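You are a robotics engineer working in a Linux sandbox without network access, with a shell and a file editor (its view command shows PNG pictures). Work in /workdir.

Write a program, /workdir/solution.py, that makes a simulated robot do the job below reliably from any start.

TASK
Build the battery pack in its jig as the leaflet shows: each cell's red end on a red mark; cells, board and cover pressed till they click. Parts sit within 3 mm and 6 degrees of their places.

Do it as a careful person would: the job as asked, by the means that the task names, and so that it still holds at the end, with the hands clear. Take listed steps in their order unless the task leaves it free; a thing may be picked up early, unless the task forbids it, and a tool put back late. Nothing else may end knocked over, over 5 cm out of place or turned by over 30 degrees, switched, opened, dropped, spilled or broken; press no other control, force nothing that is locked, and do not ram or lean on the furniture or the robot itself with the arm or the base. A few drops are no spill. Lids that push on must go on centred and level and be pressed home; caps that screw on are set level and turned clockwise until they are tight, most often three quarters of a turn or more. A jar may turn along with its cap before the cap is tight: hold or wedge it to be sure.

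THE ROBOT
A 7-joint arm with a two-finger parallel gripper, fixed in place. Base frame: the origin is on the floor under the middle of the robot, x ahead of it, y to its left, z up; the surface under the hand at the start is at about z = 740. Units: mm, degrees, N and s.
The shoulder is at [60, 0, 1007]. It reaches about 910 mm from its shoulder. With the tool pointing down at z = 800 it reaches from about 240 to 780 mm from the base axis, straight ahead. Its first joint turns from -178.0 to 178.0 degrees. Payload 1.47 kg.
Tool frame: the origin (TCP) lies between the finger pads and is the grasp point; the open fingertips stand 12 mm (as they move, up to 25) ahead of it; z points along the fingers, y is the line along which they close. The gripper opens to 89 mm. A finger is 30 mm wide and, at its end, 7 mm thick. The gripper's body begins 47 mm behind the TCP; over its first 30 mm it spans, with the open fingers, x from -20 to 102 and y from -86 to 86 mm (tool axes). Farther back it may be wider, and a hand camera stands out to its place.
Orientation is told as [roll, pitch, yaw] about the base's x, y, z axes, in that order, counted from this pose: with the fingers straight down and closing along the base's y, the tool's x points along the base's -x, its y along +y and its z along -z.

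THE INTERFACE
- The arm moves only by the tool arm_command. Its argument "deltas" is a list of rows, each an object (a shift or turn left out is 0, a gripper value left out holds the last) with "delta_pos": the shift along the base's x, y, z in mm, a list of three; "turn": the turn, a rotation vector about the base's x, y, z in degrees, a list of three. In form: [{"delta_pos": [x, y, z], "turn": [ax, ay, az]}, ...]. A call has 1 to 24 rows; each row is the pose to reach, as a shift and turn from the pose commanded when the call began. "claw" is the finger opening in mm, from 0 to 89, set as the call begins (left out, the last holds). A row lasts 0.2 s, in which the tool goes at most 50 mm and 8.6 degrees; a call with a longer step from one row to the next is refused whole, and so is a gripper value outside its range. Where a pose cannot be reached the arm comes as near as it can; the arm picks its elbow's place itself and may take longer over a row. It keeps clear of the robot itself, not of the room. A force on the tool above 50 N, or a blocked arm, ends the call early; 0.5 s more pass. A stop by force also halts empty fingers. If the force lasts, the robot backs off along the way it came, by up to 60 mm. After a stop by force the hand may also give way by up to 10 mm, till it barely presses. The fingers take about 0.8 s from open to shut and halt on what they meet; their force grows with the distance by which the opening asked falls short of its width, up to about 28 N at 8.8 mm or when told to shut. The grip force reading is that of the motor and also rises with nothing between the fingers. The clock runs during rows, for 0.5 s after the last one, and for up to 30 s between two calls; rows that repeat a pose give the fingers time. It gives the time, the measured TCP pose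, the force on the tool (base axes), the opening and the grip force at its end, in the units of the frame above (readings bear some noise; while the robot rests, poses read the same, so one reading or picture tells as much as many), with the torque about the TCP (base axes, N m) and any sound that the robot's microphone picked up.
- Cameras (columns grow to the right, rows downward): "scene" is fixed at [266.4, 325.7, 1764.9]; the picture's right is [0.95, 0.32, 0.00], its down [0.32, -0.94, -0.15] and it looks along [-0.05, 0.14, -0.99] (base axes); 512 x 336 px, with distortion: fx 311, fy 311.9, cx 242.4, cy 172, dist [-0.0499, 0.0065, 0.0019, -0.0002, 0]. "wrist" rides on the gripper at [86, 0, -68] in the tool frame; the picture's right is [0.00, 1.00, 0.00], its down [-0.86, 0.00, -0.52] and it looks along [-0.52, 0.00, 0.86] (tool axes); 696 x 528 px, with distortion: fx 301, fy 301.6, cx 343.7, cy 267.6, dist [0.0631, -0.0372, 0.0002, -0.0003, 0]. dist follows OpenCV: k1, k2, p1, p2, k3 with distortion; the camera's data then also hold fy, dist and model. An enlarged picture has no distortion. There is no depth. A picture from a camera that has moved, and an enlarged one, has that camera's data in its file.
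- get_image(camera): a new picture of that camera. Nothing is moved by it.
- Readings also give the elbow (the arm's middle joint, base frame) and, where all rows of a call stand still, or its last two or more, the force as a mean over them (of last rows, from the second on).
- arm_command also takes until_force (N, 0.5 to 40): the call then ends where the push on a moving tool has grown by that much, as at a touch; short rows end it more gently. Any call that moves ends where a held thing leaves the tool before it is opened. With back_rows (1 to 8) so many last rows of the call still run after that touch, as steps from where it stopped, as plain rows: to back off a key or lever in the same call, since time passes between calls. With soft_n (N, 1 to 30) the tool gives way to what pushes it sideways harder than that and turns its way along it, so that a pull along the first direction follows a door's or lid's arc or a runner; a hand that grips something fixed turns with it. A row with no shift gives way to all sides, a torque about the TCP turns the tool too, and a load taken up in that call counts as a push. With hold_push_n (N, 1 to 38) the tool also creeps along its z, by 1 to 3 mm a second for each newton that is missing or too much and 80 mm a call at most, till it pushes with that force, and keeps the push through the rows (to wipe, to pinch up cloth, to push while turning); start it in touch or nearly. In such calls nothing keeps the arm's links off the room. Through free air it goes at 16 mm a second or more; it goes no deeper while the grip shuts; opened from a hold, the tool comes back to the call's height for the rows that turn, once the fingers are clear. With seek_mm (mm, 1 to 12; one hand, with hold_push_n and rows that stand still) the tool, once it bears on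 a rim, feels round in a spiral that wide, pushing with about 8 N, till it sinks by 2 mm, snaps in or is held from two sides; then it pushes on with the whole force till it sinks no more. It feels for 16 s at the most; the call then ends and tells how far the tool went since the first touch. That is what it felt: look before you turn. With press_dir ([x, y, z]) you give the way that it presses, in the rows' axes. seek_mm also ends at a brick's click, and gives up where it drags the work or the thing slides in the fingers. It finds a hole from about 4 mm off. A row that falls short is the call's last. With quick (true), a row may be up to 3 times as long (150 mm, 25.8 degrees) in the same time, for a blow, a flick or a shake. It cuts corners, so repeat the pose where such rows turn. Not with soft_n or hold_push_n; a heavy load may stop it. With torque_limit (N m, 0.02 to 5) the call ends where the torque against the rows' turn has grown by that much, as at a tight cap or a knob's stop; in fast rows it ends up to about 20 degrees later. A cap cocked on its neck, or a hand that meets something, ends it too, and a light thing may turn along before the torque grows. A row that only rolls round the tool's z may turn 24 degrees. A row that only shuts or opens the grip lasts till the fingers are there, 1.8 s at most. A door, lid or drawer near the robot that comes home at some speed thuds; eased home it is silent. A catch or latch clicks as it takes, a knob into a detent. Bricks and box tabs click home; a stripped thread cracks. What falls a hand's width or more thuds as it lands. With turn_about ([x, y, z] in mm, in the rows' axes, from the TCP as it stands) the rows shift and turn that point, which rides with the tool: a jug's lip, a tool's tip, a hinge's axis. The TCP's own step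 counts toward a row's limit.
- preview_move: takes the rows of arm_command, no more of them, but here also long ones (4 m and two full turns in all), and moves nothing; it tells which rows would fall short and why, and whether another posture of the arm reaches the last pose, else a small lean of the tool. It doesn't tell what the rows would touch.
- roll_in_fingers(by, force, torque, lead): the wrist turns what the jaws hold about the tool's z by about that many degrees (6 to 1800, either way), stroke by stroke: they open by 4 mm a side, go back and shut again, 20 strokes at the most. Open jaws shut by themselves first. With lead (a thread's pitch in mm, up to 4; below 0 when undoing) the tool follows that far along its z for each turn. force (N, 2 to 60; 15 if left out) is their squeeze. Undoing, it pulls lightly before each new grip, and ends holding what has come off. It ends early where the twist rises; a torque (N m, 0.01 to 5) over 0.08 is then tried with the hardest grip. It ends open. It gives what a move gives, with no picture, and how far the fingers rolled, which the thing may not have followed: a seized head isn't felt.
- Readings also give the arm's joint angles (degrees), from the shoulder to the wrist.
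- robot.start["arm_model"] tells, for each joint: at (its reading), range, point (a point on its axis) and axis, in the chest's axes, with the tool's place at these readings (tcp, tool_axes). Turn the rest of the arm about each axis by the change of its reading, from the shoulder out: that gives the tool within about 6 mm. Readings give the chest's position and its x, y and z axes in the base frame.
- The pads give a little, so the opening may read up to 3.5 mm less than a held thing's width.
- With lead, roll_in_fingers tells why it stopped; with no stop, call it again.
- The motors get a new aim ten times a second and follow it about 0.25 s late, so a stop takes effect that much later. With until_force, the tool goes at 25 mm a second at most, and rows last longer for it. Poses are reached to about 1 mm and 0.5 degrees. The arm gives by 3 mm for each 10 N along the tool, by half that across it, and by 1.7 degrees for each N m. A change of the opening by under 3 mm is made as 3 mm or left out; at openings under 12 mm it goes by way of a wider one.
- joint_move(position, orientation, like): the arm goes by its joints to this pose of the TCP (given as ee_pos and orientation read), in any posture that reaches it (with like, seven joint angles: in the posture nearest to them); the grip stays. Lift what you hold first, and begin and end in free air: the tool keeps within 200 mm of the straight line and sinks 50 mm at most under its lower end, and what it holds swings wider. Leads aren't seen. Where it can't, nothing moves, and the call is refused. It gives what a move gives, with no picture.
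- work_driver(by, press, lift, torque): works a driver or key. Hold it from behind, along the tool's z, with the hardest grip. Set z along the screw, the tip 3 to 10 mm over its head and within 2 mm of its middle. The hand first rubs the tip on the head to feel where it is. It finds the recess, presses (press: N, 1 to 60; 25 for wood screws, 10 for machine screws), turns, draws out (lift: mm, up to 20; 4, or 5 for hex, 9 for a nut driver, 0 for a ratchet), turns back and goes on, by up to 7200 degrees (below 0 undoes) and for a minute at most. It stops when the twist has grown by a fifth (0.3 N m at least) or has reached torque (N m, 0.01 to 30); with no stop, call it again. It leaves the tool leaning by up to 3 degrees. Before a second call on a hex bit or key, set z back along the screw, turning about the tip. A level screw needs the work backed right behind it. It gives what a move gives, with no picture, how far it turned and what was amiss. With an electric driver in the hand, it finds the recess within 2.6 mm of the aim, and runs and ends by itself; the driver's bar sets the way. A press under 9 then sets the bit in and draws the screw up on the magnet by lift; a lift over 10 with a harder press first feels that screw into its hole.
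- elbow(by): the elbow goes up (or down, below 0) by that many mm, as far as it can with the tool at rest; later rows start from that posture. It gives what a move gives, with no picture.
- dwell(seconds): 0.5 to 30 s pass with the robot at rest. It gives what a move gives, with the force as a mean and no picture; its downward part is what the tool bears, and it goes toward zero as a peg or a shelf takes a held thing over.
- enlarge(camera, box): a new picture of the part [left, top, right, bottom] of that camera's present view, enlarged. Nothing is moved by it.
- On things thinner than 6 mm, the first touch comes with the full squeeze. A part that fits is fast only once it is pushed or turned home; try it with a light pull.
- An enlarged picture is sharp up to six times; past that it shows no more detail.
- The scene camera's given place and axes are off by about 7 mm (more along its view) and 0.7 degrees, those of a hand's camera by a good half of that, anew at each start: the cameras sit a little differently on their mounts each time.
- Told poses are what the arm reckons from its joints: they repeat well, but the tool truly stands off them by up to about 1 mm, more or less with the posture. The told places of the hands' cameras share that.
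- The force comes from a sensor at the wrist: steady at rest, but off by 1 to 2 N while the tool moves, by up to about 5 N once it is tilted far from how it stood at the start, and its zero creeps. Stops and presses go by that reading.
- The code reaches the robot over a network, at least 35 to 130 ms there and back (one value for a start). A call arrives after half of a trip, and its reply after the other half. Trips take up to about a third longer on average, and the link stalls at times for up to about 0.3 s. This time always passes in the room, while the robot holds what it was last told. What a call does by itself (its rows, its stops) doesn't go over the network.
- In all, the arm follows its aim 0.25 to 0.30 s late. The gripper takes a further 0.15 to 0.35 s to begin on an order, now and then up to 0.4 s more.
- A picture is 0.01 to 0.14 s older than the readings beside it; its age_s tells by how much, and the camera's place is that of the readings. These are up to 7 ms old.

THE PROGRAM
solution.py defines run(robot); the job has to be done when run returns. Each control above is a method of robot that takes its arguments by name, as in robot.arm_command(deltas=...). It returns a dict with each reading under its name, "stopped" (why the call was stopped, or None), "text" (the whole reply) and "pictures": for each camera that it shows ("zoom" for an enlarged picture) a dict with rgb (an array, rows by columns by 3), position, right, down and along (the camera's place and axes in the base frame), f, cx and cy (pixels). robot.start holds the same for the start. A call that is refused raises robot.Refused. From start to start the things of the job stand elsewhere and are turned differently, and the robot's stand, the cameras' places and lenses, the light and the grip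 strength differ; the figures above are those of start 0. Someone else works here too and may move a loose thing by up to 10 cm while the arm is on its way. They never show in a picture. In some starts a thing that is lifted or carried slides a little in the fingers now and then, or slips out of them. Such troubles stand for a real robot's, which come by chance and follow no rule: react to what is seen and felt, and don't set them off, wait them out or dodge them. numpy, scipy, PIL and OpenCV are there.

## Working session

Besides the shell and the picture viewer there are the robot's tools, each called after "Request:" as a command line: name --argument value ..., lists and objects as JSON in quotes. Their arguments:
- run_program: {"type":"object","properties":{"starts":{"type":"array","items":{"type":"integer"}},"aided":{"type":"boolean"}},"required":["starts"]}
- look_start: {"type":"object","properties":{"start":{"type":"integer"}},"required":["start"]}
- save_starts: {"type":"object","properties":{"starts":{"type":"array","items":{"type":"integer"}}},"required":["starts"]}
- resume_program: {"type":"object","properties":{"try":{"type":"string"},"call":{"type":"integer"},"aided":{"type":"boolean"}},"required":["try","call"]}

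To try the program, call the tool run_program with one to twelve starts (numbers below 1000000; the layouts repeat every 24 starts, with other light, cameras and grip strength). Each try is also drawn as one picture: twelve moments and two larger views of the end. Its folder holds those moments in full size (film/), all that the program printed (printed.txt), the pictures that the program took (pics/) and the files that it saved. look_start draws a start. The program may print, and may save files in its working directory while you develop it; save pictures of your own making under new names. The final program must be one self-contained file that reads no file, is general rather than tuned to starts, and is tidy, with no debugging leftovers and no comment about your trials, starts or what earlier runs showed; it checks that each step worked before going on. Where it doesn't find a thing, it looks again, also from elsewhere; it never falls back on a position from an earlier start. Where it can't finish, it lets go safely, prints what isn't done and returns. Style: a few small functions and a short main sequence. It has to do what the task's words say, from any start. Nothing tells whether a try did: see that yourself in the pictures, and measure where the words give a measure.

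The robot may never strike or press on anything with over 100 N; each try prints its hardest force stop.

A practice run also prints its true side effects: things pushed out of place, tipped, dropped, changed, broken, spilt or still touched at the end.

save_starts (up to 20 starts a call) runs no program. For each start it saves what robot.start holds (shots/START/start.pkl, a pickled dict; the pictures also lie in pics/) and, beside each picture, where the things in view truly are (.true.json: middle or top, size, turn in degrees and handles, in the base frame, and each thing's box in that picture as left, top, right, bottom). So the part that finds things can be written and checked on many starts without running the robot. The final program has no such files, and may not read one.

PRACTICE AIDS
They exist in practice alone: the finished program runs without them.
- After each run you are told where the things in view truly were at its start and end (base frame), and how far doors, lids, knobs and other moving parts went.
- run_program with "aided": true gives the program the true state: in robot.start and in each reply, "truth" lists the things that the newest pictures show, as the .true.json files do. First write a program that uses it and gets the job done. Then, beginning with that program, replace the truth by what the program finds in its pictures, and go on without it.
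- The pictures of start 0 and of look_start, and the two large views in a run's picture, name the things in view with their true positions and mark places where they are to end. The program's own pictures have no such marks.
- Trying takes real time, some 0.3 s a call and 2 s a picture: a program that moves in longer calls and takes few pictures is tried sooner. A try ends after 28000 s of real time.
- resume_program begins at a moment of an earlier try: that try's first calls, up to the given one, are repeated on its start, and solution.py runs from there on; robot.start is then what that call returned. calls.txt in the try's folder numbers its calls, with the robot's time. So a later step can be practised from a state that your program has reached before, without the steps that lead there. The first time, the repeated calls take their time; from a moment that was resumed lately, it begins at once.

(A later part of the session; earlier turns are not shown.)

```bash
cd /workdir; cat src/c_view.py src/d_grasps.py
```

```text
# ---------------------------------------------------------------- seeing

class View:
    """A picture with its camera; mount is the correction to the camera's told pose."""

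    def __init__(self, picture, mount=np.eye(4), mat=MAT, cover=()):
        self.rgb = cv2.GaussianBlur(np.float32(picture["rgb"]), (0, 0), 0.9)
        self.focal, self.centre = picture["f"], np.array([picture["cx"], picture["cy"]])
        self.distortion = picture.get("dist", [0, 0])[:2]
        self.told = shift(*picture["position"])
        self.told[:3, :3] = np.transpose([picture["right"], picture["down"], picture["along"]])
        self.camera, self.mat, self.maps = self.told @ mount, mat, {}
        self.hidden = np.zeros(self.rgb.shape[:2], np.uint8)
        for corners in cover:
            cv2.fillConvexPoly(self.hidden, cv2.convexHull(np.int32(self.project(corners))), 1)

    def project(self, points):
        local = (np.asarray(points, float) - self.camera[:3, 3]) @ self.camera[:3, :3]
        flat = local[..., :2] / np.maximum(local[..., 2:], 1)
        radius = np.minimum((flat ** 2).sum(-1, keepdims=True), 2)
        return flat * (1 + self.distortion[0] * radius + self.distortion[1] * radius ** 2) * self.focal + self.centre

    def colour(self, name):
        """How well each pixel has this colour, from 0 to 1; NaN where the hand is in the way."""
        if name not in self.maps:
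            red, green, blue = np.moveaxis(np.log(self.rgb + 4) - self.mat + MAT, -1, 0)
            light = (red + green + blue) / 3 - MAT.mean()
            values = red - green, blue - green, light, light - cv2.blur(light, (31, 31))
            inside = np.min([np.minimum(v - low, high - v) for v, (low, high) in zip(values, COLOURS[name])], axis=0)
            self.maps[name] = np.float32(np.where(self.hidden, np.nan, np.clip(inside / 0.12 + 0.5, 0, 1)))
        return self.maps[name]

    def mat_pixels(self):
        red, green, blue = np.moveaxis(np.log(cv2.blur(self.rgb, (3, 3)) + 8), -1, 0)
        greenness = green - (red + blue) / 2
        return (greenness > np.percentile(greenness, 25) + 0.11) & (green - red > 0.03) & (green > 3.6)


def sample(image, pixels):
    """The image's values at these pixels; NaN outside it."""
    pixels = np.float32(np.clip(pixels, -9, 9999))
    return cv2.remap(np.float32(image), pixels[..., 0], pixels[..., 1], cv2.INTER_LINEAR, borderValue=(np.nan,) * 3)


def ground(frame, size, step, height=0.0):
    """A grid of points round the frame's origin."""
    x, y = np.meshgrid(*(np.arange(-(half // step), half // step + 1) * step for half in size))
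    return carry(frame, np.dstack([x, y, np.full(x.shape, float(height))]))


def find_mat(view):
    """The bench's frame (origin at the mat's front right corner, y to the back) and the mat's width."""
    points = ground(shift(z=BENCH_Z), (1000, 1000), 3)
    mask = cv2.morphologyEx(np.uint8(sample(view.mat_pixels(), view.project(points)) > 0.5), cv2.MORPH_OPEN,
                            np.ones((3, 3)))
    count, labels, stats, _ = cv2.connectedComponentsWithStats(cv2.dilate(mask, np.ones((19, 19))))
    if count < 2 or stats[1:, 4].max() < 5000:
        raise Trouble("the mat is not in sight")
    mat = points[(labels == 1 + stats[1:, 4].argmax()) & (mask > 0)]
    middle, _, angle = cv2.minAreaRect(np.float32(mat[:, :2]))
    outward = np.degrees(np.arctan2(middle[1], middle[0]))
    yaw = min(angle + 90 * np.arange(4), key=lambda a: abs(wrap(a + 80 - outward)))
    (left, front), (right, _) = np.percentile(carry(pose(yaw=-yaw), mat)[:, :2], [0.3, 99.7], axis=0)
    return pose(yaw=yaw) @ shift(right, front, BENCH_Z), right - left


def stencil(bodies, yaw, step, radius):
    """Weights that add up what lies in the bodies' footprints and take off what lies just around them."""
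    inside = np.zeros((2 * radius + 1,) * 2, np.uint8)
    for corners in bodies:
        outline = cv2.convexHull(np.int32((carry(pose(yaw=yaw), corners)[:, :2] / step + radius) * 16))
        cv2.fillConvexPoly(inside, outline, 1, shift=4)
    ring = cv2.dilate(inside, np.ones((5, 5))) - inside
    inside -= cv2.erode(inside, np.ones((9, 9)), borderValue=0)
    return np.float32(inside / inside.sum() - ring / ring.sum())


def search(views, model, frame, size, yaws=None, step=2.0):
    """Level poses of the model within size of the frame's origin with their scores (up to 1), best first."""
    radius = int(np.linalg.norm(model.corners[:, :2], axis=1).max() / step) + 4
    padded = [half + radius * step for half in size]
    layers = []
    for colour in model.cues:
        bodies = [corners for name, corners in model.look if name == colour and np.ptp(corners, axis=0).max() > 8.5]
        points = ground(frame, padded, step, (bodies[0][:, 2].mean() + bodies[0][:, 2].max()) / 2)
        seen = np.ma.masked_invalid([sample(view.colour(colour), view.project(points)) for view in views])
        layers.append((bodies, np.float32(seen.mean(axis=0).filled(0.4))))
    low, high = yaws or (-180, 180)
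    angles = np.linspace(low, high, int((high - low) * radius / 100) + 2)
    best = best_yaw = -9
    for yaw in angles:
        score = np.prod([cv2.matchTemplate(image, stencil(bodies, yaw, step, radius), cv2.TM_CCORR).clip(0)
                         for bodies, image in layers], axis=0) ** (1 / len(layers))
        best, best_yaw = np.maximum(best, score), np.where(score > best, yaw, best_yaw)
    rows, columns = np.nonzero((best == cv2.dilate(np.float32(best), np.ones((9, 9)))) & (best > 0.15))
    centre = (np.array(best.shape) - 1) / 2
    found = [(best[i, j], frame @ pose(((j - centre[1]) * step, (i - centre[0]) * step, 0), best_yaw[i, j]))
             for i, j in zip(rows, columns)]
    return sorted(found, key=lambda item: -item[0])[:30]


def blocked(points, eye, faces):
    """Which points the convex body with these faces hides from the eye."""
    gap, rate = points @ faces[:, :3].T + faces[:, 3] + 0.05, (eye - points) @ faces[:, :3].T
    with np.errstate(divide="ignore", invalid="ignore"):
        at = -gap / rate
    return np.where(rate < 0, at, 0).max(axis=1).clip(0) < np.where(rate >= 0, at, 1).min(axis=1)


def outline(view, model, where):
    """Points of the model on the outlines of its bodies, their outward normals in the picture, and their colours."""
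    points, normals, colours = [], [], []
    for colour, corners in model.look:
        if colour:
            pixels = view.project(carry(where, corners))
            order = cv2.convexHull(np.float32(pixels), returnPoints=False)[:, 0]
            for i, j in zip(order, np.roll(order, -1)):
                length = np.linalg.norm(corners[j] - corners[i])
                count = int(np.clip(length / 1.5, 1, 20 + length / 8))
                along = pixels[j] - pixels[i]
                points += [corners[i] + (corners[j] - corners[i]) * (k + 0.5) / count for k in range(count)]
                normals += [np.array([along[1], -along[0]]) / max(np.linalg.norm(along), 1e-9)] * count
                colours += [colour] * count
    points, eye = np.array(points), carry(inverse(where), view.camera[:3, 3])
    seen = np.ones(len(points), bool)
    for (_, corners), faces in zip(model.look, model.faces):
        if faces is not None and corners is not WALLS[1]:
            seen &= ~blocked(points, eye, faces)
    return points[seen], np.array(normals)[seen], np.array(colours)[seen]


def edges(view, model, where, reach):
    """For each outline point in sight: the point, its normal, the edge found within reach (NaN if none), mm a pixel."""
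    points, normals, colours = outline(view, model, where)
    if not len(points):
        return points, normals, normals, np.zeros(0)
    placed = carry(where, points)
    scale = (placed - view.camera[:3, 3]) @ view.camera[:3, 2] / view.focal
    pixels, half = view.project(placed), int(max(reach / np.median(np.abs(scale)), 2)) + 3
    track = pixels[:, None] + np.arange(-half, half + 1)[:, None] * normals[:, None]
    own = np.zeros(track.shape[:2])
    for colour in set(colours):
        own[colours == colour] = sample(view.colour(colour), track[colours == colour])
    rgb = sample(view.rgb, track)
    slope = np.nan_to_num(np.linalg.norm(rgb[:, 2:] - rgb[:, :-2], axis=2))
    change = np.nan_to_num(np.maximum(own[:, :-6], own[:, 1:-5]) - np.minimum(own[:, 6:], own[:, 5:-1]))
    change[colours == "any"] = 0.31
    peak = (slope[:, 2:-2] >= slope[:, 1:-3]) & (slope[:, 2:-2] >= slope[:, 3:-1])
    score = slope[:, 2:-2] * change * (change > 0.3) * peak * (1 - 0.5 * np.linspace(-1, 1, change.shape[1]) ** 2)
    best, each = score.argmax(axis=1), np.arange(len(points))
    before, at, after = (slope[each, best + k] for k in (1, 2, 3))
    offset = best + 3 - half + 0.5 * (after - before) / np.maximum(2 * at - before - after, 1e-6)
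    found = np.where(score[each, best, None] > 2, pixels + offset[:, None] * normals, np.nan)
    seen = ~np.isnan(own[:, half - 3] + own[:, half + 3])
    return points[seen], normals[seen], found[seen], scale[seen]


def nudge(values):
    """A small change of pose: a shift and a rotation vector."""
    return pose(values[:3], lean=values[3:6])


def fit(views, model, guess, freedom, reaches=(4, 2, 1, 0.7)):
    """The pose that lays the model's outlines on the edges seen, and the share of its outlines that were found.

    freedom tells how far the thing may be from the guess along and about its own axes.
    """
    values, freedom, misses = np.zeros(6), np.array(freedom, float), np.zeros(0)
    for reach in reaches:
        matches = [(view, *edges(view, model, guess @ nudge(values), reach)) for view in views]

        def offsets(trial):
            where = guess @ nudge(trial)
            return np.concatenate([((view.project(carry(where, points)) - found) * normals).sum(1)
                                   / np.maximum(1, 0.2 / scale) for view, points, normals, found, scale in matches])

        if np.isfinite(offsets(values)).sum() < 12:
            return guess, 0.0
        for _ in range(6):
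            misses = offsets(values)
            good = np.isfinite(misses)
            slopes = np.transpose([(offsets(values + 0.01 * unit) - misses)[good] / 0.01 for unit in np.eye(6)])
            weights = 0.15 / (1 + (misses[good] / (1.2 * reach)) ** 2) ** 2
            values = values - np.linalg.solve(slopes.T * weights @ slopes + np.diag(freedom ** -2),
                                              slopes.T * weights @ misses[good] + values / freedom ** 2)
    return guess @ nudge(values), np.sum(np.abs(misses) < 2) / max(len(misses), 40)


def calibrate(sightings, guess):
    """The correction to the camera's mount that makes the views agree on the shell, its pose, and the misfit."""
    spots = np.array([corners.mean(axis=0) for _, corners in MARKS])
    in_camera = [carry(inverse(view.camera) @ where, spots) for view, where in sightings]

    def misses(values):
        placed = carry(guess @ pose(values[6:9], values[9]), spots)
        errors = []
        for (view, _), seen in zip(sightings, in_camera):
            local = carry(inverse(view.told @ nudge(values)), placed)
            errors.append((local[:, :2] / local[:, 2:] * seen[:, 2:] - seen[:, :2]).ravel())
        return np.concatenate(errors + [values[:6] * [0.03, 0.03, 0.03, 0.2, 0.2, 0.2], [values[8] * 0.5]])

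    result = least_squares(misses, np.zeros(10), loss="soft_l1", f_scale=0.3)
    return nudge(result.x), guess @ pose(result.x[6:9], result.x[9]), np.sqrt(np.mean(result.fun[:-7] ** 2))




# ---------------------------------------------------------------- ways to grip

class Grasp:
    """The tool's pose in a thing's frame, and the thing's pose in the shut hand.

    low is the height of the fingertips' lowest edge in the thing's frame. A grasp that is not direct
    only serves to move the thing to where a better one can be had.
    """

    def __init__(self, spot, width, opening, yaw, low, offset, pitch, roll, cost, direct):
        level = pose(spot, yaw)
        tips = shift(offset - pitch / 4, 0, low + 15 * abs(np.sin(np.radians(pitch))))
        tool = tips @ pose(lean=(0, pitch, 0)) @ shift(z=fingertip(width)) @ DOWNWARD
        self.tool, self.hold = level @ pose(lean=(roll, 0, 0)) @ tool, inverse(level @ tool)
        self.width, self.opening, self.low, self.direct = width, opening, low, direct
        self.cost = cost + 0.15 * (abs(offset) + abs(pitch) + abs(roll)) + 6 * (not direct)

    def clearance(self, points):
        """How near the fingers come to these points of the tool's frame as they go in and shut."""
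        x, y, behind = np.abs(points[:, 0]), np.abs(points[:, 1]), fingertip(self.width) - points[:, 2]
        outside = self.opening / 2 + np.interp(behind, [0, 12, 22, 45, 75], [7, 7.5, 10, 22, 42])
        return np.max([x - 15, y - outside, self.width / 2 - y, -1.5 * behind], axis=0).min(initial=99)


def grasps(spot, width, openings, yaws, lows, offsets=(0,), pitches=(0,), rolls=(0,), direct=True, extra=0):
    """All combinations; the first opening and the first height cost least."""
    return [Grasp(spot, width, opening, yaw, low, offset, pitch, roll,
                  extra + 1.5 * (opening != openings[0]) + 0.5 * abs(low - lows[0]), direct)
            for opening, yaw, low, offset, pitch, roll in product(openings, yaws, lows, offsets, pitches, rolls)]


ACROSS, LENGTHWISE, QUARTERS = (0, 180), (90, -90), (0, 90, -90, 180)
PLUG = (14, 0, 0)
PITCHES = (0, 8, -8, 16, -16, 23, -23, 30, -30)
GRASPS = {
    SHELL: grasps(0, 57, (72, 65), ACROSS, (3.5,), (0, 20, -20)),
    PLATE: (grasps(0, 51, (62,), ACROSS, (7.5, 6), pitches=(0, -8, 8, -16, -21, -26))
            + grasps(0, 51, (62,), ACROSS, (9,), (0,), (0, -8, 8, -16, -21), (4, -4), extra=8)),
    CELL: (grasps(0, 18, (28, 23.5), ACROSS, (-4, -6), range(-8, 9, 4), PITCHES, (0, 9, -9))
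           + grasps(0, 18, (28, 23.5), ACROSS, (-4, -6), (-20, -16, -12, 12, 16, 20), PITCHES, (0, 9, -9), direct=False)
           + grasps(0, 65, (78, 72), LENGTHWISE, (-4, -6, -1), (0, 6, -6), PITCHES, direct=False)),
    BOARD: (grasps(PLUG, 12.5, (28, 20), ACROSS, (3, 5.5), (0, 6, -6), PITCHES)
            + grasps(PLUG, 12.5, (20,), ACROSS, (5, 7), (0,), PITCHES, (9, -9, 17, -17), extra=2)
            + grasps(PLUG, 30, (42, 37), LENGTHWISE, (4, 6.5), (0, 5, -5), PITCHES, direct=False)
            + grasps(PLUG, 30, (37,), LENGTHWISE, (6,), (0,), PITCHES, (7, -7), direct=False, extra=10)),
    TUMBLED: (grasps((14, 5.7, 0), 12.4, (28, 20), ACROSS, (0,), (0, 6, -6), (0,), QUARTERS)
              + grasps((14, 5.7, 0), 12.4, (28, 20), ACROSS, (-3, -1), (0, 6, -6), PITCHES, QUARTERS, direct=False)),
    COVER: grasps(0, 57, (72, 65), ACROSS, (4,), (0, 20, -20)),
    FALLEN: (grasps(0, 17, (27, 23), LENGTHWISE, (-1.5,), range(-20, 21, 5), (0, 20, 45), direct=False)
             + grasps(0, 51, (62, 57), ACROSS, (-1.5,), (0, 3, -3, 6, -6), (0, 20, 45), direct=False, extra=4)),
}
LAID_LOW = grasps(0, 51, (62,), (0,), (-8.8,), (18,), (66,))[0]


def hull(opening):
    """Points on the outside of the gripper's body, its camera and the wrist, in the tool's frame."""
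    angles = np.radians(np.arange(0, 360, 30))
    return np.vstack([box(None, (-20, 20), span(0, opening / 2 + 42), (-47, -100))[1],
                      box(None, (102,), span(0, 48), (-47, -100))[1],
                      box(None, (-38, 38), span(0, 55), (-85, -150))[1],
                      [(48 * np.cos(a), 48 * np.sin(a), z) for a in angles for z in (-150, -290)]])


def stretch(tool):
    """How far from the shoulder the wrist has to be."""
    elbow_side = carry(tool, (0, 0, -247)) - SHOULDER
    along = elbow_side @ tool[:3, 2]
    return np.hypot(np.sqrt(elbow_side @ elbow_side - along ** 2) - 76, along)


def tucked(tool):
    """The pose, drawn toward the shoulder by as much as it lies beyond easy reach."""
    inward = (SHOULDER - tool[:3, 3]) * (1, 1, 0)
    return shift(*inward * max(stretch(tool) - 635, 0) / np.linalg.norm(inward)) @ tool


def backed(tool, distance):
    return tool @ shift(z=-distance)
```

```bash
cd /workdir; cat src/e_bench.py
```

```text
# ---------------------------------------------------------------- the bench

CARRY_Z = 835.0
BARRED = 1000.0
CAMERA = shift(86.5, 0, -68) @ pose(yaw=90, lean=(0, -31, 0))
COUNTS = {JIG: 1, SHELL_TRAY: 1, CELL_TRAY: 1, PLATE_TRAY: 1, SHELL: 1, CELL: 6, BOARD: 1, COVER: 1}
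TRAYS = (SHELL_TRAY, CELL_TRAY, PLATE_TRAY)


def level(where, height):
    return pose((where[0, 3], where[1, 3], height), split(where)[1])


def covers(model, where, other, margin=(0, 0)):
    """Whether the other pose's origin lies within the thing's footprint."""
    return np.all(np.abs((inverse(where) @ other)[:2, 3]) < model.size[:2] + margin)


class Bench:
    """The arm at its bench, and what it knows of the things there."""

    def __init__(self, arm):
        self.arm, self.mount, self.mat = arm, np.eye(4), MAT
        self.frame = self.width = self.page = None
        self.things = []        # (model, pose) of all that is not in the jig
        self.built = []         # (model, pose in the shell's frame) of what is
        self.play = np.eye(4)   # the shell's pose in the jig
        self.mistaken = []      # (model, pose) that a closer look did not bear out
        self.load = None        # what is in the hand
        self.lost_at = None     # where the hand was when it last lost its load
        self.offsets = []       # of the camera's told place from where the tool's told pose puts it
        self.surveys = 0

    def poses(self, model):
        return [where for kind, where in self.things if kind is model]

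    def forget(self, model, where):
        self.things = [(kind, at) for kind, at in self.things if kind is not model or at is not where]

    def update(self, model, old, new):
        self.forget(model, old)
        self.things.append((model, new))
        return new

    @property
    def jig(self):
        if not self.poses(JIG):
            raise Trouble("the jig is not in sight")
        return self.poses(JIG)[0]

    @property
    def pack(self):
        return self.jig @ self.play

    def is_built(self, model, where):
        """Whether both ends of a thing seen there belong to parts that are already in the pack."""
        ends = [where @ shift(0.6 * side * model.size[0]) for side in SIDES]
        return all(any(kind is model and covers(model, self.pack @ seat, end, (5, 0)) for kind, seat in self.built)
                   for end in ends)

    def settled(self, model, where):
        """The pose of a thing if it lies flat on the mat or on a tray's floor."""
        on_tray = any(kind in TRAYS and covers(kind, at, where) for kind, at in self.things)
        return level(where, BENCH_Z + 4 * on_tray - model.corners[:, 2].min())

    def doubts(self, model, where):
        return sum(kind is model and apart(at, where)[0] < 12 for kind, at in self.mistaken)

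    def obstacles(self, target, radius=80):
        """Points on the tops of all but the target, near it."""
        others = [(kind, where) for kind, where in self.things if where is not target]
        others += [(kind, self.pack @ seat) for kind, seat in self.built]
        points = np.vstack([carry(where, kind.tops) for kind, where in others]
                           + [ground(level(target, BENCH_Z), (70, 70), 3).reshape(-1, 3)])
        return points[np.linalg.norm(points[:, :2] - target[:2, 3], axis=1) < radius]

    def room(self, tool, opening):
        """How far the hand's body is from the wall, the leaflet, and what stands left of the mat."""
        points = carry(tool, hull(opening))
        x, _, z = carry(inverse(self.frame), points).T
        gaps = [-x, z - 15, np.maximum(x + self.width + 15, z - 125)]
        if self.page is not None:
            x, y, z = carry(inverse(self.page), points).T
            gaps.append(np.max([0.89 * (z / 2 - y), np.abs(x) - 230, z - 290], axis=0))
        return np.min(gaps)

    def strain(self, tool, opening):
        """0 for a pose that is easy to take, growing as it gets tight; over BARRED where it cannot be taken."""
        room, reach, last_joint = self.room(tool, opening), stretch(tool), abs(self.arm.twist_to(tool)[1])
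        return (max(22 - room, 0) ** 2 / 25 + max(reach - 615, 0) ** 2 / 40 + max(last_joint - 160, 0) / 4
                + BARRED * (room < 3 or reach > 645))

    def easiest(self, tools, opening):
        """The tool's poses in the order of their strain, or else of how far the hand has to turn."""
        return sorted(tools, key=lambda tool: self.strain(tool, opening) + apart(tool, self.arm.aim)[1] / 180)

    def rise(self):
        if self.arm.aim[2, 3] < CARRY_Z - 5:
            self.arm.move(tucked(raised(self.arm.aim, CARRY_Z)), 15)

    def straighten(self):
        """Takes the empty hand high over the mat's middle and brings the arm back into its plain posture."""
        arm, high = self.arm, self.frame @ pose((-self.width / 2, 170, 340), -90) @ DOWNWARD
        self.rise()
        with suppress(Trouble):
            arm.move(shift(*(high - arm.aim)[:3, 3]) @ arm.aim)
        arm.unwind(high)

    def travel(self, goal, **options):
        """Rises, then goes to the goal; by way of the mat's middle if the straight way is too tight."""
        arm, goal = self.arm, tucked(goal)
        self.rise()
        if not self.load and (arm.is_twisted() or not arm.reaches(goal)):
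            self.straighten()
        opening = max(arm.opening, options.get("claw", 0))
        way = [self.room(tool, opening) for tool in [arm.aim] + arm.path(goal, 20)]
        if min(way) < min(20, way[0] - 1, way[-1] - 1) or not arm.reaches(goal):
            for via in (arm.aim.copy(), goal.copy()):
                via[:3, 3] = carry(self.frame, (-self.width / 2, 190, max(via[2, 3], CARRY_Z) - BENCH_Z))
                arm.move(via)
        elif options.get("claw", 0) > arm.opening and self.room(arm.aim, opening) < 20:
            arm.move(goal)
        arm.move(goal, settle=2, **options)

    def view(self, points):
        """A picture from the hand's camera, enlarged to hold these points."""
        camera = self.arm.tool @ CAMERA
        local = carry(inverse(camera), points)
        pixels, size = local[:, :2] / np.maximum(local[:, 2:], 1) * 301, np.array([348, 264])
        half = np.clip((np.ptp(pixels, axis=0) / 2 / size).max(), 1 / 6, 1) * size
        middle = np.clip((pixels.max(axis=0) + pixels.min(axis=0)) / 2 + size, half, 2 * size - half)
        reply = self.arm.robot.enlarge(camera="wrist", box=[int(edge) for edge in np.r_[middle - half, middle + half]])
        picture = dict(reply["pictures"]["zoom"])
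        self.offsets.append(picture["position"] - camera[:3, 3])
        picture["position"] = picture["position"] - np.mean(self.offsets, axis=0)
        cover = [carry(self.arm.tool, corners) for _, corners in fingers(self.arm.opening)]
        return View(picture, self.mount, self.mat, cover)

    def view_of(self, model, where, margin):
        low, high = model.corners.min(axis=0), model.corners.max(axis=0)
        return self.view(carry(where, box(None, *zip(low - [margin, margin, 0], high + [margin, margin, 0]))[1]))

    def take_bearings(self):
        """Finds the mat from the fixed camera, then more exactly from the hand's."""
        arm = self.arm
        self.frame, self.width = find_mat(View(arm.robot.get_image(camera="scene")["pictures"]["scene"]))
        self.straighten()
        arm.move(self.frame @ pose((-self.width / 2, 200, 380), -90, (10, 0, 0)) @ DOWNWARD, settle=2, claw=89)
        self.frame, self.width = find_mat(View(arm.robot.get_image(camera="wrist")["pictures"]["wrist"]))

    def overviews(self):
        """Two pictures that cover the mat, from another place each time."""
        middle, views = self.frame @ shift(-self.width / 2), []
        side = (0, -70, 70)[self.surveys % 3]
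        for y, z, lean, centre in ((200, 380, 10, 200), (300, 350, 22, 370)):
            self.travel(middle @ pose((side, y, z), -90, (lean, 0, 0)) @ DOWNWARD, claw=89)
            views.append(self.view(carry(middle, box(None, span(0, 365), span(centre, 230), (0,))[1])))
        if not self.surveys:
            self.mat = np.median(np.log(views[0].rgb + 4)[views[0].mat_pixels()], axis=0)
        for view in views:
            view.mat = self.mat
        self.surveys += 1
        return views

    def survey(self):
        """Finds all that is not yet in the jig, the jig itself, the trays and the leaflet."""
        views, half = self.overviews(), self.width / 2
        for _, where in search(views, LEAFLET, self.frame @ shift(-half, 480), (half, 150), (-30, 30), 4)[:1]:
            self.page = fit(views, PAGE, where, PAGE.freedom, (50, 25, 8, 4))[0]
        self.things = []
        for model, count in COUNTS.items():
            count -= sum(kind is model for kind, _ in self.built)
            if count:
                self.things += [(model, where) for where in self.pick_out(views, model, count)]

    def expect_plates(self):
        """Takes the plates that are not yet in the pack to stand in their sockets; they are used in turn."""
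        sockets = SOCKETS[sum(kind is PLATE for kind, _ in self.built):]
        self.things = [(kind, where) for kind, where in self.things if kind is not PLATE]
        self.things += [(PLATE, where @ shift(x, y, 4)) for where in self.poses(PLATE_TRAY) for x, y in sockets]

    def pick_out(self, views, model, count):
        """The likeliest poses of so many things of one kind."""
        frame, found = self.frame @ shift(-self.width / 2, 250, model.height), []
        yaws, step = ((-90, 90), 3) if model in (JIG, *TRAYS) else (None, 2)
        for score, where in search(views, model, frame, (self.width / 2 + 20, 280), yaws, step):
            if len(found) < count + 3 and not self.is_built(model, where):
                where, share = fit(views, model, where, model.freedom, (5, 3, 2))
                found.append((score + share - 0.4 * self.doubts(model, where), where))
        chosen = []
        for _, where in sorted(found, key=lambda item: -item[0]):
            if all(apart(where, other)[0] > 14 for other in chosen):
                chosen.append(where)
        return chosen[:count]

    def fit_lost(self, views, model, guesses):
        """The best fit of a thing that has landed any way up near one of the guesses and is not yet accounted for."""
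        known = self.poses(PLATE)[1:] + [self.pack @ seat for kind, seat in self.built if kind is PLATE]
        fits = [fit(views, model, guess @ turn, model.freedom, (5, 3, 2, 1))
                for guess, turn in product(guesses, model.turns)]
        fits = [(where, share - 0.1 * self.doubts(model, where)) for where, share in fits
                if not any(covers(PLATE, at, where, (4, -18)) for at in known)]
        return max(fits, key=lambda item: item[1], default=(None, 0))

    def look_down(self, spot, half):
        """A picture of the bench round a spot, in a list that is empty if the hand cannot go over it."""
        look = tucked(level(spot, BENCH_Z + 140) @ DOWNWARD)
        if self.strain(look, 89) > 30 or stretch(look) < 230:
            return []
        self.travel(look, claw=89)
        return [self.view(carry(spot, box(None, span(0, half), span(0, half), (0,))[1]))]

    def find_lost(self, model):
        """Looks over the mat piece by piece, from where the thing was lost outward, and confirms it from both sides."""
        lost_at = self.jig if self.lost_at is None else self.lost_at
        stagger, axis, length = self.surveys % 3 * 20, model.size.argmax(), model.size.max()
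        tiles = [(self.frame @ pose((x - stagger, y - stagger, 10), yaw), yaw)
                 for x in np.arange(-70, -self.width, -130) for y in (80, 210, 340, 450) for yaw in ACROSS]
        for tile, _ in sorted(tiles, key=lambda item: apart(item[0], lost_at)[0] + item[1] / 2):
            views = self.look_down(tile, 65 + length)
            guesses = search(views, model, tile, (47 + length,) * 2, (-90, 90), 1.5)[:5] if views else []
            where, share = self.fit_lost(views, model, [guess for _, guess in guesses])
            if share > 0.6:
                spot = pose(where[:3, 3], np.degrees(np.arctan2(where[1, axis], where[0, axis])))
                views += [view for yaw in LENGTHWISE for view in self.look_down(spot @ pose(yaw=yaw), 20 + length)]
                where, share = self.fit_lost(views, model, [spot @ pose(UP * lift, -90 * axis) for lift in (0, -6, 6)])
                if share > 0.6:
                    return where
        return None

    def locate(self, views, model, guess, lifts=(0,)):
        """The exact pose of a thing near the guess, and the share of its outlines that were found."""
        starts = [start for lift in lifts for _, start in
                  search(views, model, level(guess, BENCH_Z + model.height + lift), (22, 22), (-15, 15), 1.5)[:1]]
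        fits = [fit(views, model, start, model.freedom, (5, 3, 2, 1, 0.7)) for start in [guess] + starts]
        where, share = max(fits, key=lambda item: item[1] * (not self.is_built(model, item[0])))
        flat = self.settled(model, where)
        distance, angle = apart(flat, where)
        if model is not PLATE and distance < 2.6 and angle < (10 if model is FALLEN else 3.5):
            where = fit(views, model, flat, (3, 3, 0.1, 0.01, 0.1, 3), (2, 1, 0.7))[0]
        return where, share

    def calibrate(self):
        """Finds how the hand's camera sits on its mount, from four views of the shell's marks."""
        if not self.poses(SHELL):
            raise Trouble("the shell is not in sight")
        shell, sightings = level(self.poses(SHELL)[0], BENCH_Z + SHELL.height), []
        for yaw, height, lean in ((-90, 930, 15), (180, 850, 0), (-90, 840, 0), (0, 850, 0)):
            self.travel(level(shell, height) @ pose((21, 0, 0), yaw, (lean, 0, 0)) @ DOWNWARD)
            view = self.view_of(PRINT, shell, 14)
            for _, guess in search([view], PRINT, shell, (16, 16), (-3, 3), 1)[:1]:
                where, share = fit([view], PRINT, guess, PRINT.freedom)
                sightings += [(view, where)] * bool(share > 0.6)
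        mount, _, misfit = calibrate(sightings, shell) if len(sightings) == 4 else (None, None, np.inf)
        if misfit > 0.4:
            self.mistaken.append((SHELL, self.poses(SHELL)[0]))
            raise Trouble("the views of the shell do not agree")
        self.mount = mount

    def inspect(self):
        """Measures the jig and the shell in it anew."""
        old = self.jig
        self.travel(level(old, 865) @ pose(yaw=-90) @ DOWNWARD, claw=89)
        view = self.view_of(JIG, old, 16)
        jig, share = self.locate([view], JIG.among(self.built), old)
        if share < 0.5:
            raise Trouble("the jig is not where it was")
        self.update(JIG, old, jig)
        if self.built:
            pack, share = fit([view], PRINT.among(self.built[1:]), self.pack, (1, 1, 0.05, 0.02, 0.02, 0.2), (1.5, 1, 0.7))
            if share > 0.4:
                self.play = inverse(jig) @ pack
```

```bash
cd /workdir; cat src/f_job.py
```

```text
# ---------------------------------------------------------------- the job

STEPS = ([(SHELL, shift())] + [(PLATE, shift(x, 0, 2.5)) for x in SLOTS] + [(CELL, shift(x, y, 11.3)) for x, y in BAYS]
         + [(BOARD, shift(z=20.5)), (COVER, shift(z=11))])
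PRESS_SPOTS = {CELL: (0, 0, 9.1), BOARD: (14, 0, 13), COVER: (-20, 0, 15)}
ASIDE = ((0, 0), (0, 0), (0.6, 0.4), (-0.6, -0.4), (0.6, -0.4), (-0.6, 0.4), (1.3, 0), (-1.3, 0), (0, 1), (0, -1))
PERCHES = ([(1, side, side * yaw, 11) for side in SIDES for yaw in (45, 30, 60)]
           + [(1, 0, 0, 3)] + [(along, 1, 90, 3) for along in (0, 0.6, -0.6)])
LIFTS = {SHELL: (0, 10), PLATE: (), FALLEN: (0, 7, 14, 20, 26), CELL: (0, 8, 18), BOARD: (0, 4, 8, 13, 30),
         TUMBLED: (), COVER: (0, 22)}


@dataclass
class Load:
    """A thing in the hand: where it came from, how it was gripped, and its pose in the tool's frame."""
    model: Model
    origin: np.ndarray
    grasp: Grasp
    hold: np.ndarray


def places(bench, model, seat):
    """The poses in which a part is rightly seated."""
    return [bench.pack @ seat @ pose(yaw=yaw) for yaw in (ACROSS if model is PLATE else (0,))]


def plan(bench, model, where, seat, failed, limit=BARRED, near=None):
    """The cost of the best grasp for a thing, and that grasp; None if none costs less than the limit."""
    points, best = bench.obstacles(where), (limit, None)
    if model is FALLEN:
        points = points[carry(inverse(where), points)[:, 2] > 2.5]
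    for grasp in sorted(GRASPS[model], key=lambda grasp: grasp.cost):
        if grasp.cost >= best[0]:
            break
        tool = where @ grasp.tool
        cost = grasp.cost + 40 * bench.doubts(model, where)
        cost += 0 if near is None else min(apart(tool, near)[1] / 15, 1.5)
        cost += sum(5 * np.exp(-sum(apart(tool, other)) / 8) for other in failed)
        cost += 1.5 * max(3 - grasp.clearance(carry(inverse(tool), points)), 0) ** 2
        if cost < best[0]:
            cost += max(bench.strain(at, grasp.opening) for at in (tool, backed(tool, 24), tucked(backed(tool, 100))))
        if cost < best[0] and grasp.direct:
            cost += min(6, *(bench.strain(place @ inverse(grasp.hold), grasp.width + 9)
                             for place in places(bench, model, seat)))
        if cost < best[0]:
            best = cost, grasp
    return best


def choose(bench, model, candidates, seat, failed):
    """The pose of the thing that is easiest to take, and the grasp for it."""
    limit, choice = BARRED, None
    for where in candidates:
        cost, grasp = plan(bench, model, where, seat, failed, limit)
        if grasp:
            limit, choice = cost, (where, grasp)
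    if choice is None:
        raise Trouble(f"no {model.name} is in sight and in reach")
    return choice


def examine(bench, model, where, grasp):
    """Measures a thing from two places over its grasp; the hand ends at the lower one."""
    tool, views = where @ grasp.tool, []
    aside = min((tucked(backed(tool, 100) @ shift(y=55 * side)) for side in SIDES),
                key=lambda look: bench.strain(look, grasp.opening) - bench.room(look, grasp.opening) / 1000)
    bench.travel(aside, claw=grasp.opening)
    views.append(bench.view_of(model, where, 22))
    bench.arm.move(tucked(backed(tool, 45)), settle=2)
    views.append(bench.view_of(model, where, 22))
    found, share = bench.locate(views, model, where, LIFTS[model])
    if share < (0.38 if model is FALLEN else 0.45) or bench.is_built(model, found):
        bench.mistaken.append((model, where))
        raise Trouble(f"the {model.name} is not where it was seen")
    return bench.update(model, where, found)


def shut(bench, model, where, grasp):
    """Shuts the fingers on a thing, which becomes the hand's load."""
    arm = bench.arm
    arm.grip(grasp.width - 11)
    if not -2.5 < arm.opening - grasp.width < 1.5:
        arm.grip(grasp.opening)
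        raise Trouble(f"the fingers did not shut on the {model.name}")
    bench.forget(model, where)
    x, _, z = carry(inverse(arm.tool), (where @ grasp.tool)[:3, 3])
    bench.load = Load(model, where, grasp, shift(x, 0, z) @ grasp.hold)


def take(bench, model, candidates, seat, failed):
    """Chooses one of the things at these poses, measures it and grips it."""
    arm = bench.arm
    where, grasp = choose(bench, model, candidates, seat, failed)
    looked = where @ grasp.tool
    try:
        where = examine(bench, model, where, grasp)
        grasp = plan(bench, model, where, seat, failed, near=looked)[1] or grasp
    finally:
        failed.append(where @ grasp.tool)
    tool = where @ grasp.tool
    if max(apart(tool, looked)) > 15:
        bench.travel(backed(tool, 100), claw=grasp.opening)
    arm.move(backed(tool, 24), 15, settle=1, claw=grasp.opening)
    if arm.touch(tool, 5) and apart(arm.tool, tool)[0] > 2:
        raise Trouble(f"the fingers met something at the {model.name}")
    shut(bench, model, where, grasp)


def check_hold(bench):
    """Corrects the load's pose in the hand where a picture shows that it has slid."""
    load, tool = bench.load, bench.arm.tool
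    expected = tool @ load.hold
    view = bench.view_of(load.model, expected, 10)
    seen, share = fit([view], load.model, expected, (4, 1, 2, 0.5, 6, 0.5), (6, 4, 2, 1, 0.7))
    distance, angle = apart(seen, expected)
    if share > 0.4 and (distance > {CELL: 0, BOARD: 2.5}.get(load.model, 1.6) or angle > 3):
        load.hold = inverse(tool) @ seen


def lower(bench, goal, depth):
    """Lowers the hand from over the goal till it touches something or is so far below the goal."""
    bench.arm.move(shift(z=22) @ goal, 15)
    bench.arm.touch(shift(z=-depth) @ goal, 3, 1.5)


def let_go(bench):
    bench.arm.grip(bench.load.grasp.width + 9)
    bench.load = None
    bench.arm.move(shift(z=28) @ bench.arm.aim, 14)


def put_down(bench, where):
    model, goal = bench.load.model, where @ inverse(bench.load.hold)
    bench.travel(raised(goal, CARRY_Z))
    lower(bench, goal, 2)
    let_go(bench)
    bench.things.append((model, where))
    return where


def free_spot(bench):
    """The pose on the shell's tray that leaves the load farthest from all else and is easy to reach."""
    model = bench.load.model

    def crowding(where):
        points = carry(inverse(where), bench.obstacles(where))
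        gaps = np.abs(points[points[:, 2] > 5, :2]) - model.size[:2]
        return bench.strain(where @ inverse(bench.load.hold), 72) - gaps.max(axis=1).min(initial=25)

    spots = [level(at, BENCH_Z + 4) @ pose((x, y, 0), yaw) for at in bench.poses(SHELL_TRAY)
             for x in ((0,) if model in (SHELL, COVER) else (0, 45, -45)) for y in (44, -44) for yaw in ACROSS]
    if not spots:
        raise Trouble(f"there is no place to lay the {model.name} down")
    return min(spots, key=crowding) @ shift(z=-model.corners[:, 2].min())


def empty_hand(bench):
    """Lays down what is still in the hand."""
    load = bench.load
    if load and abs(bench.arm.opening - load.grasp.width) < 3:
        put_down(bench, load.origin if load.model is PLATE else free_spot(bench))
    elif load:
        bench.load, bench.lost_at = None, bench.arm.tool


def perch(bench):
    """The pose over a corner or an edge of the cover in which a plate is best reached by the hand laid low."""
    if not bench.poses(COVER):
        raise Trouble("the cover is not in sight")
    cover = examine(bench, COVER, bench.poses(COVER)[0], GRASPS[COVER][0])
    points, options = bench.obstacles(cover, 400), []
    for end, (along, across, yaw, inward) in product(ACROSS, PERCHES):
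        where = cover @ pose(yaw=end) @ pose(COVER.size * (along, across, 1), yaw) @ shift(-inward)
        tool = where @ LAID_LOW.tool
        x, y, z = carry(inverse(tool), points).T
        if not np.any((z < 28) & (x > z / 5 - 22) & (np.abs(y) < 55 - z / 2)) and stretch(tool) > 270:
            options.append((bench.strain(tool, LAID_LOW.opening) - inward / 3, where))
    cost, where = min(options, key=lambda option: option[0], default=(BARRED, None))
    if cost > BARRED / 2:
        raise Trouble("there is no place to stand a plate up")
    return where


def stand_up(bench, fallen, failed):
    """Lays a fallen plate on the edge of the cover, takes it with the hand laid low, and stands it on its edge."""
    flat = perch(bench)
    take(bench, FALLEN, [fallen], None, failed)
    goal = bench.easiest([flat @ pose(yaw=yaw) @ inverse(bench.load.hold) for yaw in ACROSS], 60)[0]
    bench.forget(FALLEN, put_down(bench, goal @ bench.load.hold))
    bench.travel(raised(flat @ LAID_LOW.tool, CARRY_Z), claw=LAID_LOW.opening)
    lower(bench, flat @ LAID_LOW.tool, 0)
    shut(bench, FALLEN, flat, LAID_LOW)
    bench.load = Load(PLATE, None, LAID_LOW, bench.load.hold @ TOPPLED)
    bench.load.origin = free_spot(bench)
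    return put_down(bench, bench.load.origin)


def next_plate(bench, failed):
    """Where the next plate stands: in its socket or, if it has left that, where it was found or stood up."""
    bench.expect_plates()
    in_socket = bench.poses(PLATE)[:1]
    found = bench.find_lost(FALLEN) if any(bench.doubts(PLATE, where) for where in in_socket) else None
    if found is None:
        return in_socket
    if abs(found[2, 0]) < 0.9:
        return [stand_up(bench, found, failed)]
    return [found @ pose(yaw=180 * (found[2, 0] < 0)) @ TOPPLED]


def tipping_pose(bench, tipped):
    """The hand's pose, given in the board's frame, at the freest place on the mat where it can be taken."""
    points = bench.obstacles(bench.frame, 900)
    points, options = points[points[:, 2] > BENCH_Z + 5], []
    for x, y, yaw in product(range(-550, -100, 25), range(100, 420, 25), range(0, 360, 45)):
        where = bench.frame @ pose((x, y, 14), yaw)
        tool = where @ tipped
        if stretch(tool) > 330 and not any(covers(JIG, bench.jig, tool @ shift(at, 0, -50), 55) for at in (0, 90)):
            gaps = np.abs(carry(inverse(where), points)[:, :2]) - TUMBLED.size[:2]
            options.append((bench.strain(tool, 20) - min(gaps.max(axis=1).min(), 25), tool))
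    for _, tool in sorted(options, key=lambda option: option[0])[:20]:
        if bench.arm.reaches(tool):
            return tool
    raise Trouble("there is no place to turn the board over")


def tip_over(bench, tumbled, failed):
    """Takes the board from its back or side, leans it on an edge, and lets it tip toward lying face up."""
    take(bench, TUMBLED, [tumbled], shift(), failed)
    arm, load = bench.arm, bench.load
    facing = (inverse(arm.tool @ load.hold) @ load.origin)[1, 1]
    bench.rise()
    goal = tipping_pose(bench, pose(lean=(np.copysign(47, facing) * load.grasp.direct, 0, 0)) @ inverse(load.hold))
    bench.travel(raised(goal, CARRY_Z))
    lower(bench, goal, 14)
    arm.move(shift(z=1.5) @ arm.aim)
    arm.grip(17)
    bench.load, bench.lost_at = None, goal
    arm.touch(raised(backed(arm.aim, 26), arm.aim[2, 3] + 1), 6)


def next_board(bench, failed):
    """Where the board lies face up; if it is not seen so, it is searched for and tipped over."""
    for _ in range(4 * all(bench.doubts(BOARD, where) for where in bench.poses(BOARD))):
        found = bench.find_lost(TUMBLED)
        if found is None:
            break
        if found[2, 1] > 0.7:
            return [found @ ON_EDGE]
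        tip_over(bench, found, failed)
    return bench.poses(BOARD)


def insert(bench, seat):
    """Lowers the load into its seat and lets go; tries a little aside where it bears on a rim."""
    load = bench.load
    goals = [place @ inverse(load.hold) for place in places(bench, load.model, seat)]
    place = bench.easiest(goals, load.grasp.width + 9)[0] @ load.hold
    rest = max(11 - seat[2, 3] - load.grasp.low, 0) if bench.built else 0
    for x, y in ASIDE:
        bench.travel(raised(place @ inverse(load.hold), CARRY_Z))
        check_hold(bench)
        lower(bench, place @ shift(x, y) @ inverse(load.hold), -rest - 0.5 if rest > 0.5 else 1.5)
        if (bench.arm.tool @ load.hold - place)[2, 3] < rest + (2.6 if load.model is BOARD else 3):
            return let_go(bench)
    raise Trouble(f"the {load.model.name} does not go into its seat")


def press(bench, model, place, snaps):
    """Presses a seated part with the shut fingers, harder and harder, till it clicks."""
    arm = bench.arm
    goal = min((place @ pose(PRESS_SPOTS[model], yaw) @ shift(z=fingertip(0)) @ DOWNWARD for yaw in ACROSS),
               key=lambda tool: apart(tool, arm.aim)[1])
    arm.move(shift(z=12) @ goal, 15, settle=3, claw=0)
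    arm.touch(shift(z=-6) @ goal, 3, 1.5)
    if abs((arm.tool - goal)[2, 3]) > 4:
        raise Trouble(f"the {model.name} does not lie in its seat")
    for force in (8, 12, 16, 20, 26, 32, 38):
        if arm.snaps == snaps:
            arm.command([{"delta_pos": [0, 0, 0]}] * 6, hold_push_n=force)
    arm.aim = arm.tool
    arm.follow([shift(z=height) @ arm.aim for height in (8, 20, 32)])
    arm.aim = arm.tool
    if arm.snaps == snaps:
        raise Trouble(f"the {model.name} did not click")


def sits(bench, model, seat):
    """Looks closely, from either end if need be, whether the part lies in its seat."""
    place = bench.pack @ seat
    shown = (RIDGE if model is PLATE else model).among([(kind, inverse(seat) @ at) for kind, at in bench.built[1:]])
    looks = [level(place, place[2, 3] + 85) @ pose(yaw=yaw) @ DOWNWARD for yaw in ACROSS]
    for look in bench.easiest(looks, 89):
        bench.travel(look, claw=89)
        seen, share = fit([bench.view_of(model, place, 12)], shown, place, (2, 2, 0.5, 0.5, 2, 2), (3, 2, 1, 0.7))
        distance, angle = apart(seen, place)
        if share > 0.37 and distance < (2 if model is PLATE else 2.8) and angle < 5:
            return True
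    return False


def bring(bench, model, seat, failed):
    """Fetches a part and lays it into its seat; one that can only be had awkwardly is laid down and taken anew."""
    finder = {PLATE: next_plate, BOARD: next_board}.get(model)
    take(bench, model, finder(bench, failed) if finder else bench.poses(model), seat, failed)
    if not bench.load.grasp.direct:
        take(bench, model, [put_down(bench, free_spot(bench))], seat, [])
    insert(bench, seat)


def build(bench, model, seat, tries=9):
    """Does one step of the leaflet; after any trouble it looks at the whole bench anew and goes on from there."""
    failed, snaps = [], bench.arm.snaps
    for attempt in range(tries):
        try:
            if attempt:
                empty_hand(bench)
                bench.straighten()
                bench.survey()
            bench.inspect()
            if not (failed and sits(bench, model, seat)):
                bring(bench, model, seat, failed)
            if model in PRESS_SPOTS and bench.arm.snaps == snaps:
                press(bench, model, bench.pack @ seat, snaps)
            if not sits(bench, model, seat):
                raise Trouble(f"the {model.name} is not seen in its seat")
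            bench.built.append((model, seat))
            return
        except (Trouble, bench.arm.robot.Refused) as trouble:
            print("Trouble:", trouble)
    raise Trouble(f"the {model.name} could not be put in")


def prepare(bench, tries=4):
    """Finds the mat and the things on it, and calibrates the hand's camera."""
    for _ in range(tries):
        try:
            bench.take_bearings()
            bench.survey()
            bench.calibrate()
            bench.survey()
            return
        except (Trouble, bench.arm.robot.Refused) as trouble:
            print("Trouble:", trouble)
    raise Trouble("the work place could not be made out")


def withdraw(bench):
    """Lays down what is still held and lifts the hand clear."""
    try:
        empty_hand(bench)
        bench.rise()
    except (Trouble, bench.arm.robot.Refused) as trouble:
        print("Trouble:", trouble)


def run(robot):
    bench = Bench(Arm(robot))
    try:
        prepare(bench)
        for model, seat in STEPS:
            build(bench, model, seat)
        print("The battery pack is built.")
    except Trouble:
        withdraw(bench)
        print("Not done:", ", ".join(model.name for model, _ in STEPS[len(bench.built):]))
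```

```bash
cd /workdir; cat mk.sh mkf.sh; cat dev/wrap.py dev/flip.py; cat dev/lg.sh; ls runs | tail -30
```

```text
#!/bin/sh
cd /workdir && cat src/*.py dev/wrap.py > solution.py && python -c "import solution"
#!/bin/sh
cd /workdir && cat src/*.py dev/wrap.py dev/flip.py > solution.py && echo "SEED = $1" >> solution.py && python -c "import solution"


# ================= DEV WRAPPER
import time as _time, pickle as _pickle
np.set_printoptions(precision=1, suppress=True, linewidth=200)
_B = {}
def _e(a, b):
    d = inverse(b) @ a; p, y, l = split(d); return np.r_[p, l[:2], y]
def _bp(w):
    p, y, l = split(inverse(_B['b'].frame) @ w); return np.r_[p, l[:2], y]
def _j(b):
    e = np.array(b.arm.reading['elbow']); w = carry(b.arm.tool, (0, 0, -247)); n = np.cross(UP, w - SHOULDER); n /= np.linalg.norm(n)
    return 'J%s el %.0f' % (np.round(b.arm.reading['joint angles']).astype(int).tolist(), (e - SHOULDER) @ n)
def _log(*a):
    _print('%5.0f #%d' % (_B['b'].arm.reading['t'], _B['n']), *a, file=_F, flush=True)
_print = print
_F = None
def print(*a):
    _print(*a); _log('>>>', *a)
_init = Bench.__init__
def _i(self, arm):
    _init(self, arm); _B['b'] = self; _B['n'] = 0; _B['rec'] = []
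    class R:
        Refused = arm.robot.Refused
        def __init__(s, r): s.r = r
        def __getattr__(s, k):
            f = getattr(s.r, k)
            def g(**kw):
                _B['n'] += 1
                out = f(**kw)
                if out.get('heard') or (out.get('stopped') and 'until_force' not in kw): _log('   HEARD/STOP', out.get('heard'), out.get('stopped'), np.array(out.get('force')), out.get('joint angles'))
                _B.setdefault('J', []).append((_B['n'], k, out.get('joint angles'), out.get('elbow'), out.get('ee_pos')))
                return out
            return g
    arm.robot = R(arm.robot)
Bench.__init__ = _i
_fit = fit
def fit(views, model, guess, freedom, reaches=(4, 2, 1, 0.7)):
    r = _fit(views, model, guess, freedom, reaches); _B['fit'] = (r[1], _e(r[0], guess)); return r
def _wrap(name, after, owner=None):
    f = getattr(owner, name) if owner else globals()[name]
    def g(*a, **k):
        r = f(*a, **k); after(r, *a, **k); return r
    setattr(owner, name, g) if owner else globals().__setitem__(name, g)
_wrap('survey', lambda r, b: _log('survey', ' | '.join('%s %s' % (m.name, np.round(_bp(w)[[0, 1, 2, 5]]).astype(int)) for m, w in b.things if m is not PLATE)), Bench)
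_wrap('calibrate', lambda r, b: _log('mount', _e(b.mount, np.eye(4)), 'bias', np.mean(b.offsets, axis=0)), Bench)
_wrap('locate', lambda r, b, v, m, g, *a: _log('  locate', m.name, 'share %.2f' % r[1], _bp(r[0]), 'moved', _e(r[0], g)) if m.name != 'jig' or r[1] < .7 or apart(r[0], g)[0] > .6 else 0, Bench)
_wrap('inspect', lambda r, b: _log('  inspect play', np.round(_e(b.play, np.eye(4))[[0, 1, 5]], 2).tolist(), 'share %.2f' % _B['fit'][0], _j(b)), Bench)
_wrap('shut', lambda r, b, m, w, g: _log('  took', m.name, 'w %.1f' % b.arm.opening, 'cost %.1f' % g.cost, 'direct' if g.direct else 'STAGE', _e(g.tool @ DOWNWARD, np.eye(4)), 'dev', (b.load.hold - g.hold)[:3, 3], 'room %.0f stretch %.0f' % (b.room(b.arm.tool, g.opening), stretch(b.arm.tool)), 'F', np.array(b.arm.reading['force']), _j(b)))
_wrap('check_hold', lambda r, b: _log('  hold', b.load.model.name, 'share %.2f' % _B['fit'][0], _B['fit'][1], 'w %.1f' % b.arm.opening, 'SLID' if max(abs(_B['fit'][1][[0, 2, 4]]) - [2, 2, 3]) > 0 else ''))
_wrap('find_lost', lambda r, b, m: _log('  find_lost', None if r is None else (_bp(r), np.round(r[2, :3], 2).tolist())), Bench)
_wrap('straighten', lambda r, b: _log('  straighten', _j(b)), Bench)
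_wrap('reaches', lambda r, a, g: r or _log('  NOREACH', _bp(g @ DOWNWARD), _j(_B['b'])), Arm)
_wrap('tipping_pose', lambda r, b, t: _log('  tipping', _bp(r @ inverse(t)), 'stretch %.0f' % stretch(r)))
_wrap('perch', lambda r, b: _log('  perch', _bp(r)))
_wrap('touch', lambda r, a, g, *k: _log('  touch', r, 'tool-goal', a.tool[:3, 3] - g[:3, 3], 'z %.1f' % a.tool[2, 3], 'F', np.array(a.reading['force'])) if r or len(k) > 1 else 0, Arm)
_wrap('sits', lambda r, b, m, s: _log('sits', r, m.name, 'share %.2f' % _B['fit'][0], _B['fit'][1]))

_view = Bench.view
def _v(self, points):
    v = _view(self, points); v.k = _B['k'] = _B.get('k', -1) + 1
    v.meta = (v.k, self.mount, self.mat, self.arm.tool, self.arm.opening, np.mean(self.offsets, axis=0)); return v
Bench.view = _v
_fit2 = fit
def fit(views, model, guess, freedom, reaches=(4, 2, 1, 0.7)):
    r = _fit2(views, model, guess, freedom, reaches)
    import sys
    _B['rec'].append(dict(by=sys._getframe(1).f_code.co_name, n=_B['n'], views=[v.meta for v in views], name=model.name, guess=guess, freedom=freedom, reaches=reaches, result=r, built=[(m.name, s) for m, s in _B['b'].built])); return r
_run = run
def run(robot):
    global _F
    _F = open('log.txt', 'w')
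    try: _run(robot)
    finally: _pickle.dump((_B['rec'], _B['b'].frame, _B['b'].width), open('rec.pkl', 'wb')); _pickle.dump(_B['J'], open('joints.pkl', 'wb'))

# ============ recovery practice: drop the board with the hand leaning
_insert = insert
STEPS = [STEPS[0], STEPS[-2]]; build.__defaults__ = (5,)
def insert(bench, seat):
    arm, load = bench.arm, bench.load
    if load.model is BOARD and not _B.get('dropped'):
        _B['dropped'] = 1
        rng = np.random.default_rng(int(abs(arm.robot.r.start['ee_pos'][0] * 100)) + SEED)
        for _ in range(99):
            goal = bench.frame @ pose((rng.uniform(-450, -60), rng.uniform(60, 420), rng.uniform(35, 70)), rng.uniform(-180, 180)) @ pose(lean=(rng.choice([-1, 1]) * rng.uniform(45, 60), 0, 0)) @ inverse(load.hold)
            if bench.strain(goal, 40) < 1 and stretch(goal) > 300: break
        bench.travel(raised(goal, CARRY_Z)); arm.move(goal); arm.grip(40); arm.move(backed(goal, 40)); _log('DROP', _bp(goal @ load.hold))
        raise Trouble('test drop')
    return _insert(bench, seat)
#!/bin/sh
# lg.sh run pattern nlines
for d in /workdir/runs/$1_start*; do echo == $d; sed -n "/$2/,\$p" $d/log.txt | grep -v "inspect\|straighten\|NOREACH\|locate jig\|sits False\|HEARD/STOP snap" | sed -E 's/survey.*(cell \[[^]]*\] \| )/survey /; s/cover \[[^]]*\]//; s/ F \[.*//' | cut -c1-170 | head -${3:-24}; done
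028_start18
028_start20
028_start23
029_start17
029_start18
029_start19
029_start20
029_start21
029_start22
029_start23
029_start24
029_start25
029_start26
029_start27
029_start28
030_start1
030_start11
030_start18
030_start27
031_start1
031_start11
031_start18
031_start27
032_start10
032_start11
032_start27
032_start6
033_start10
033_start11
033_start6
```

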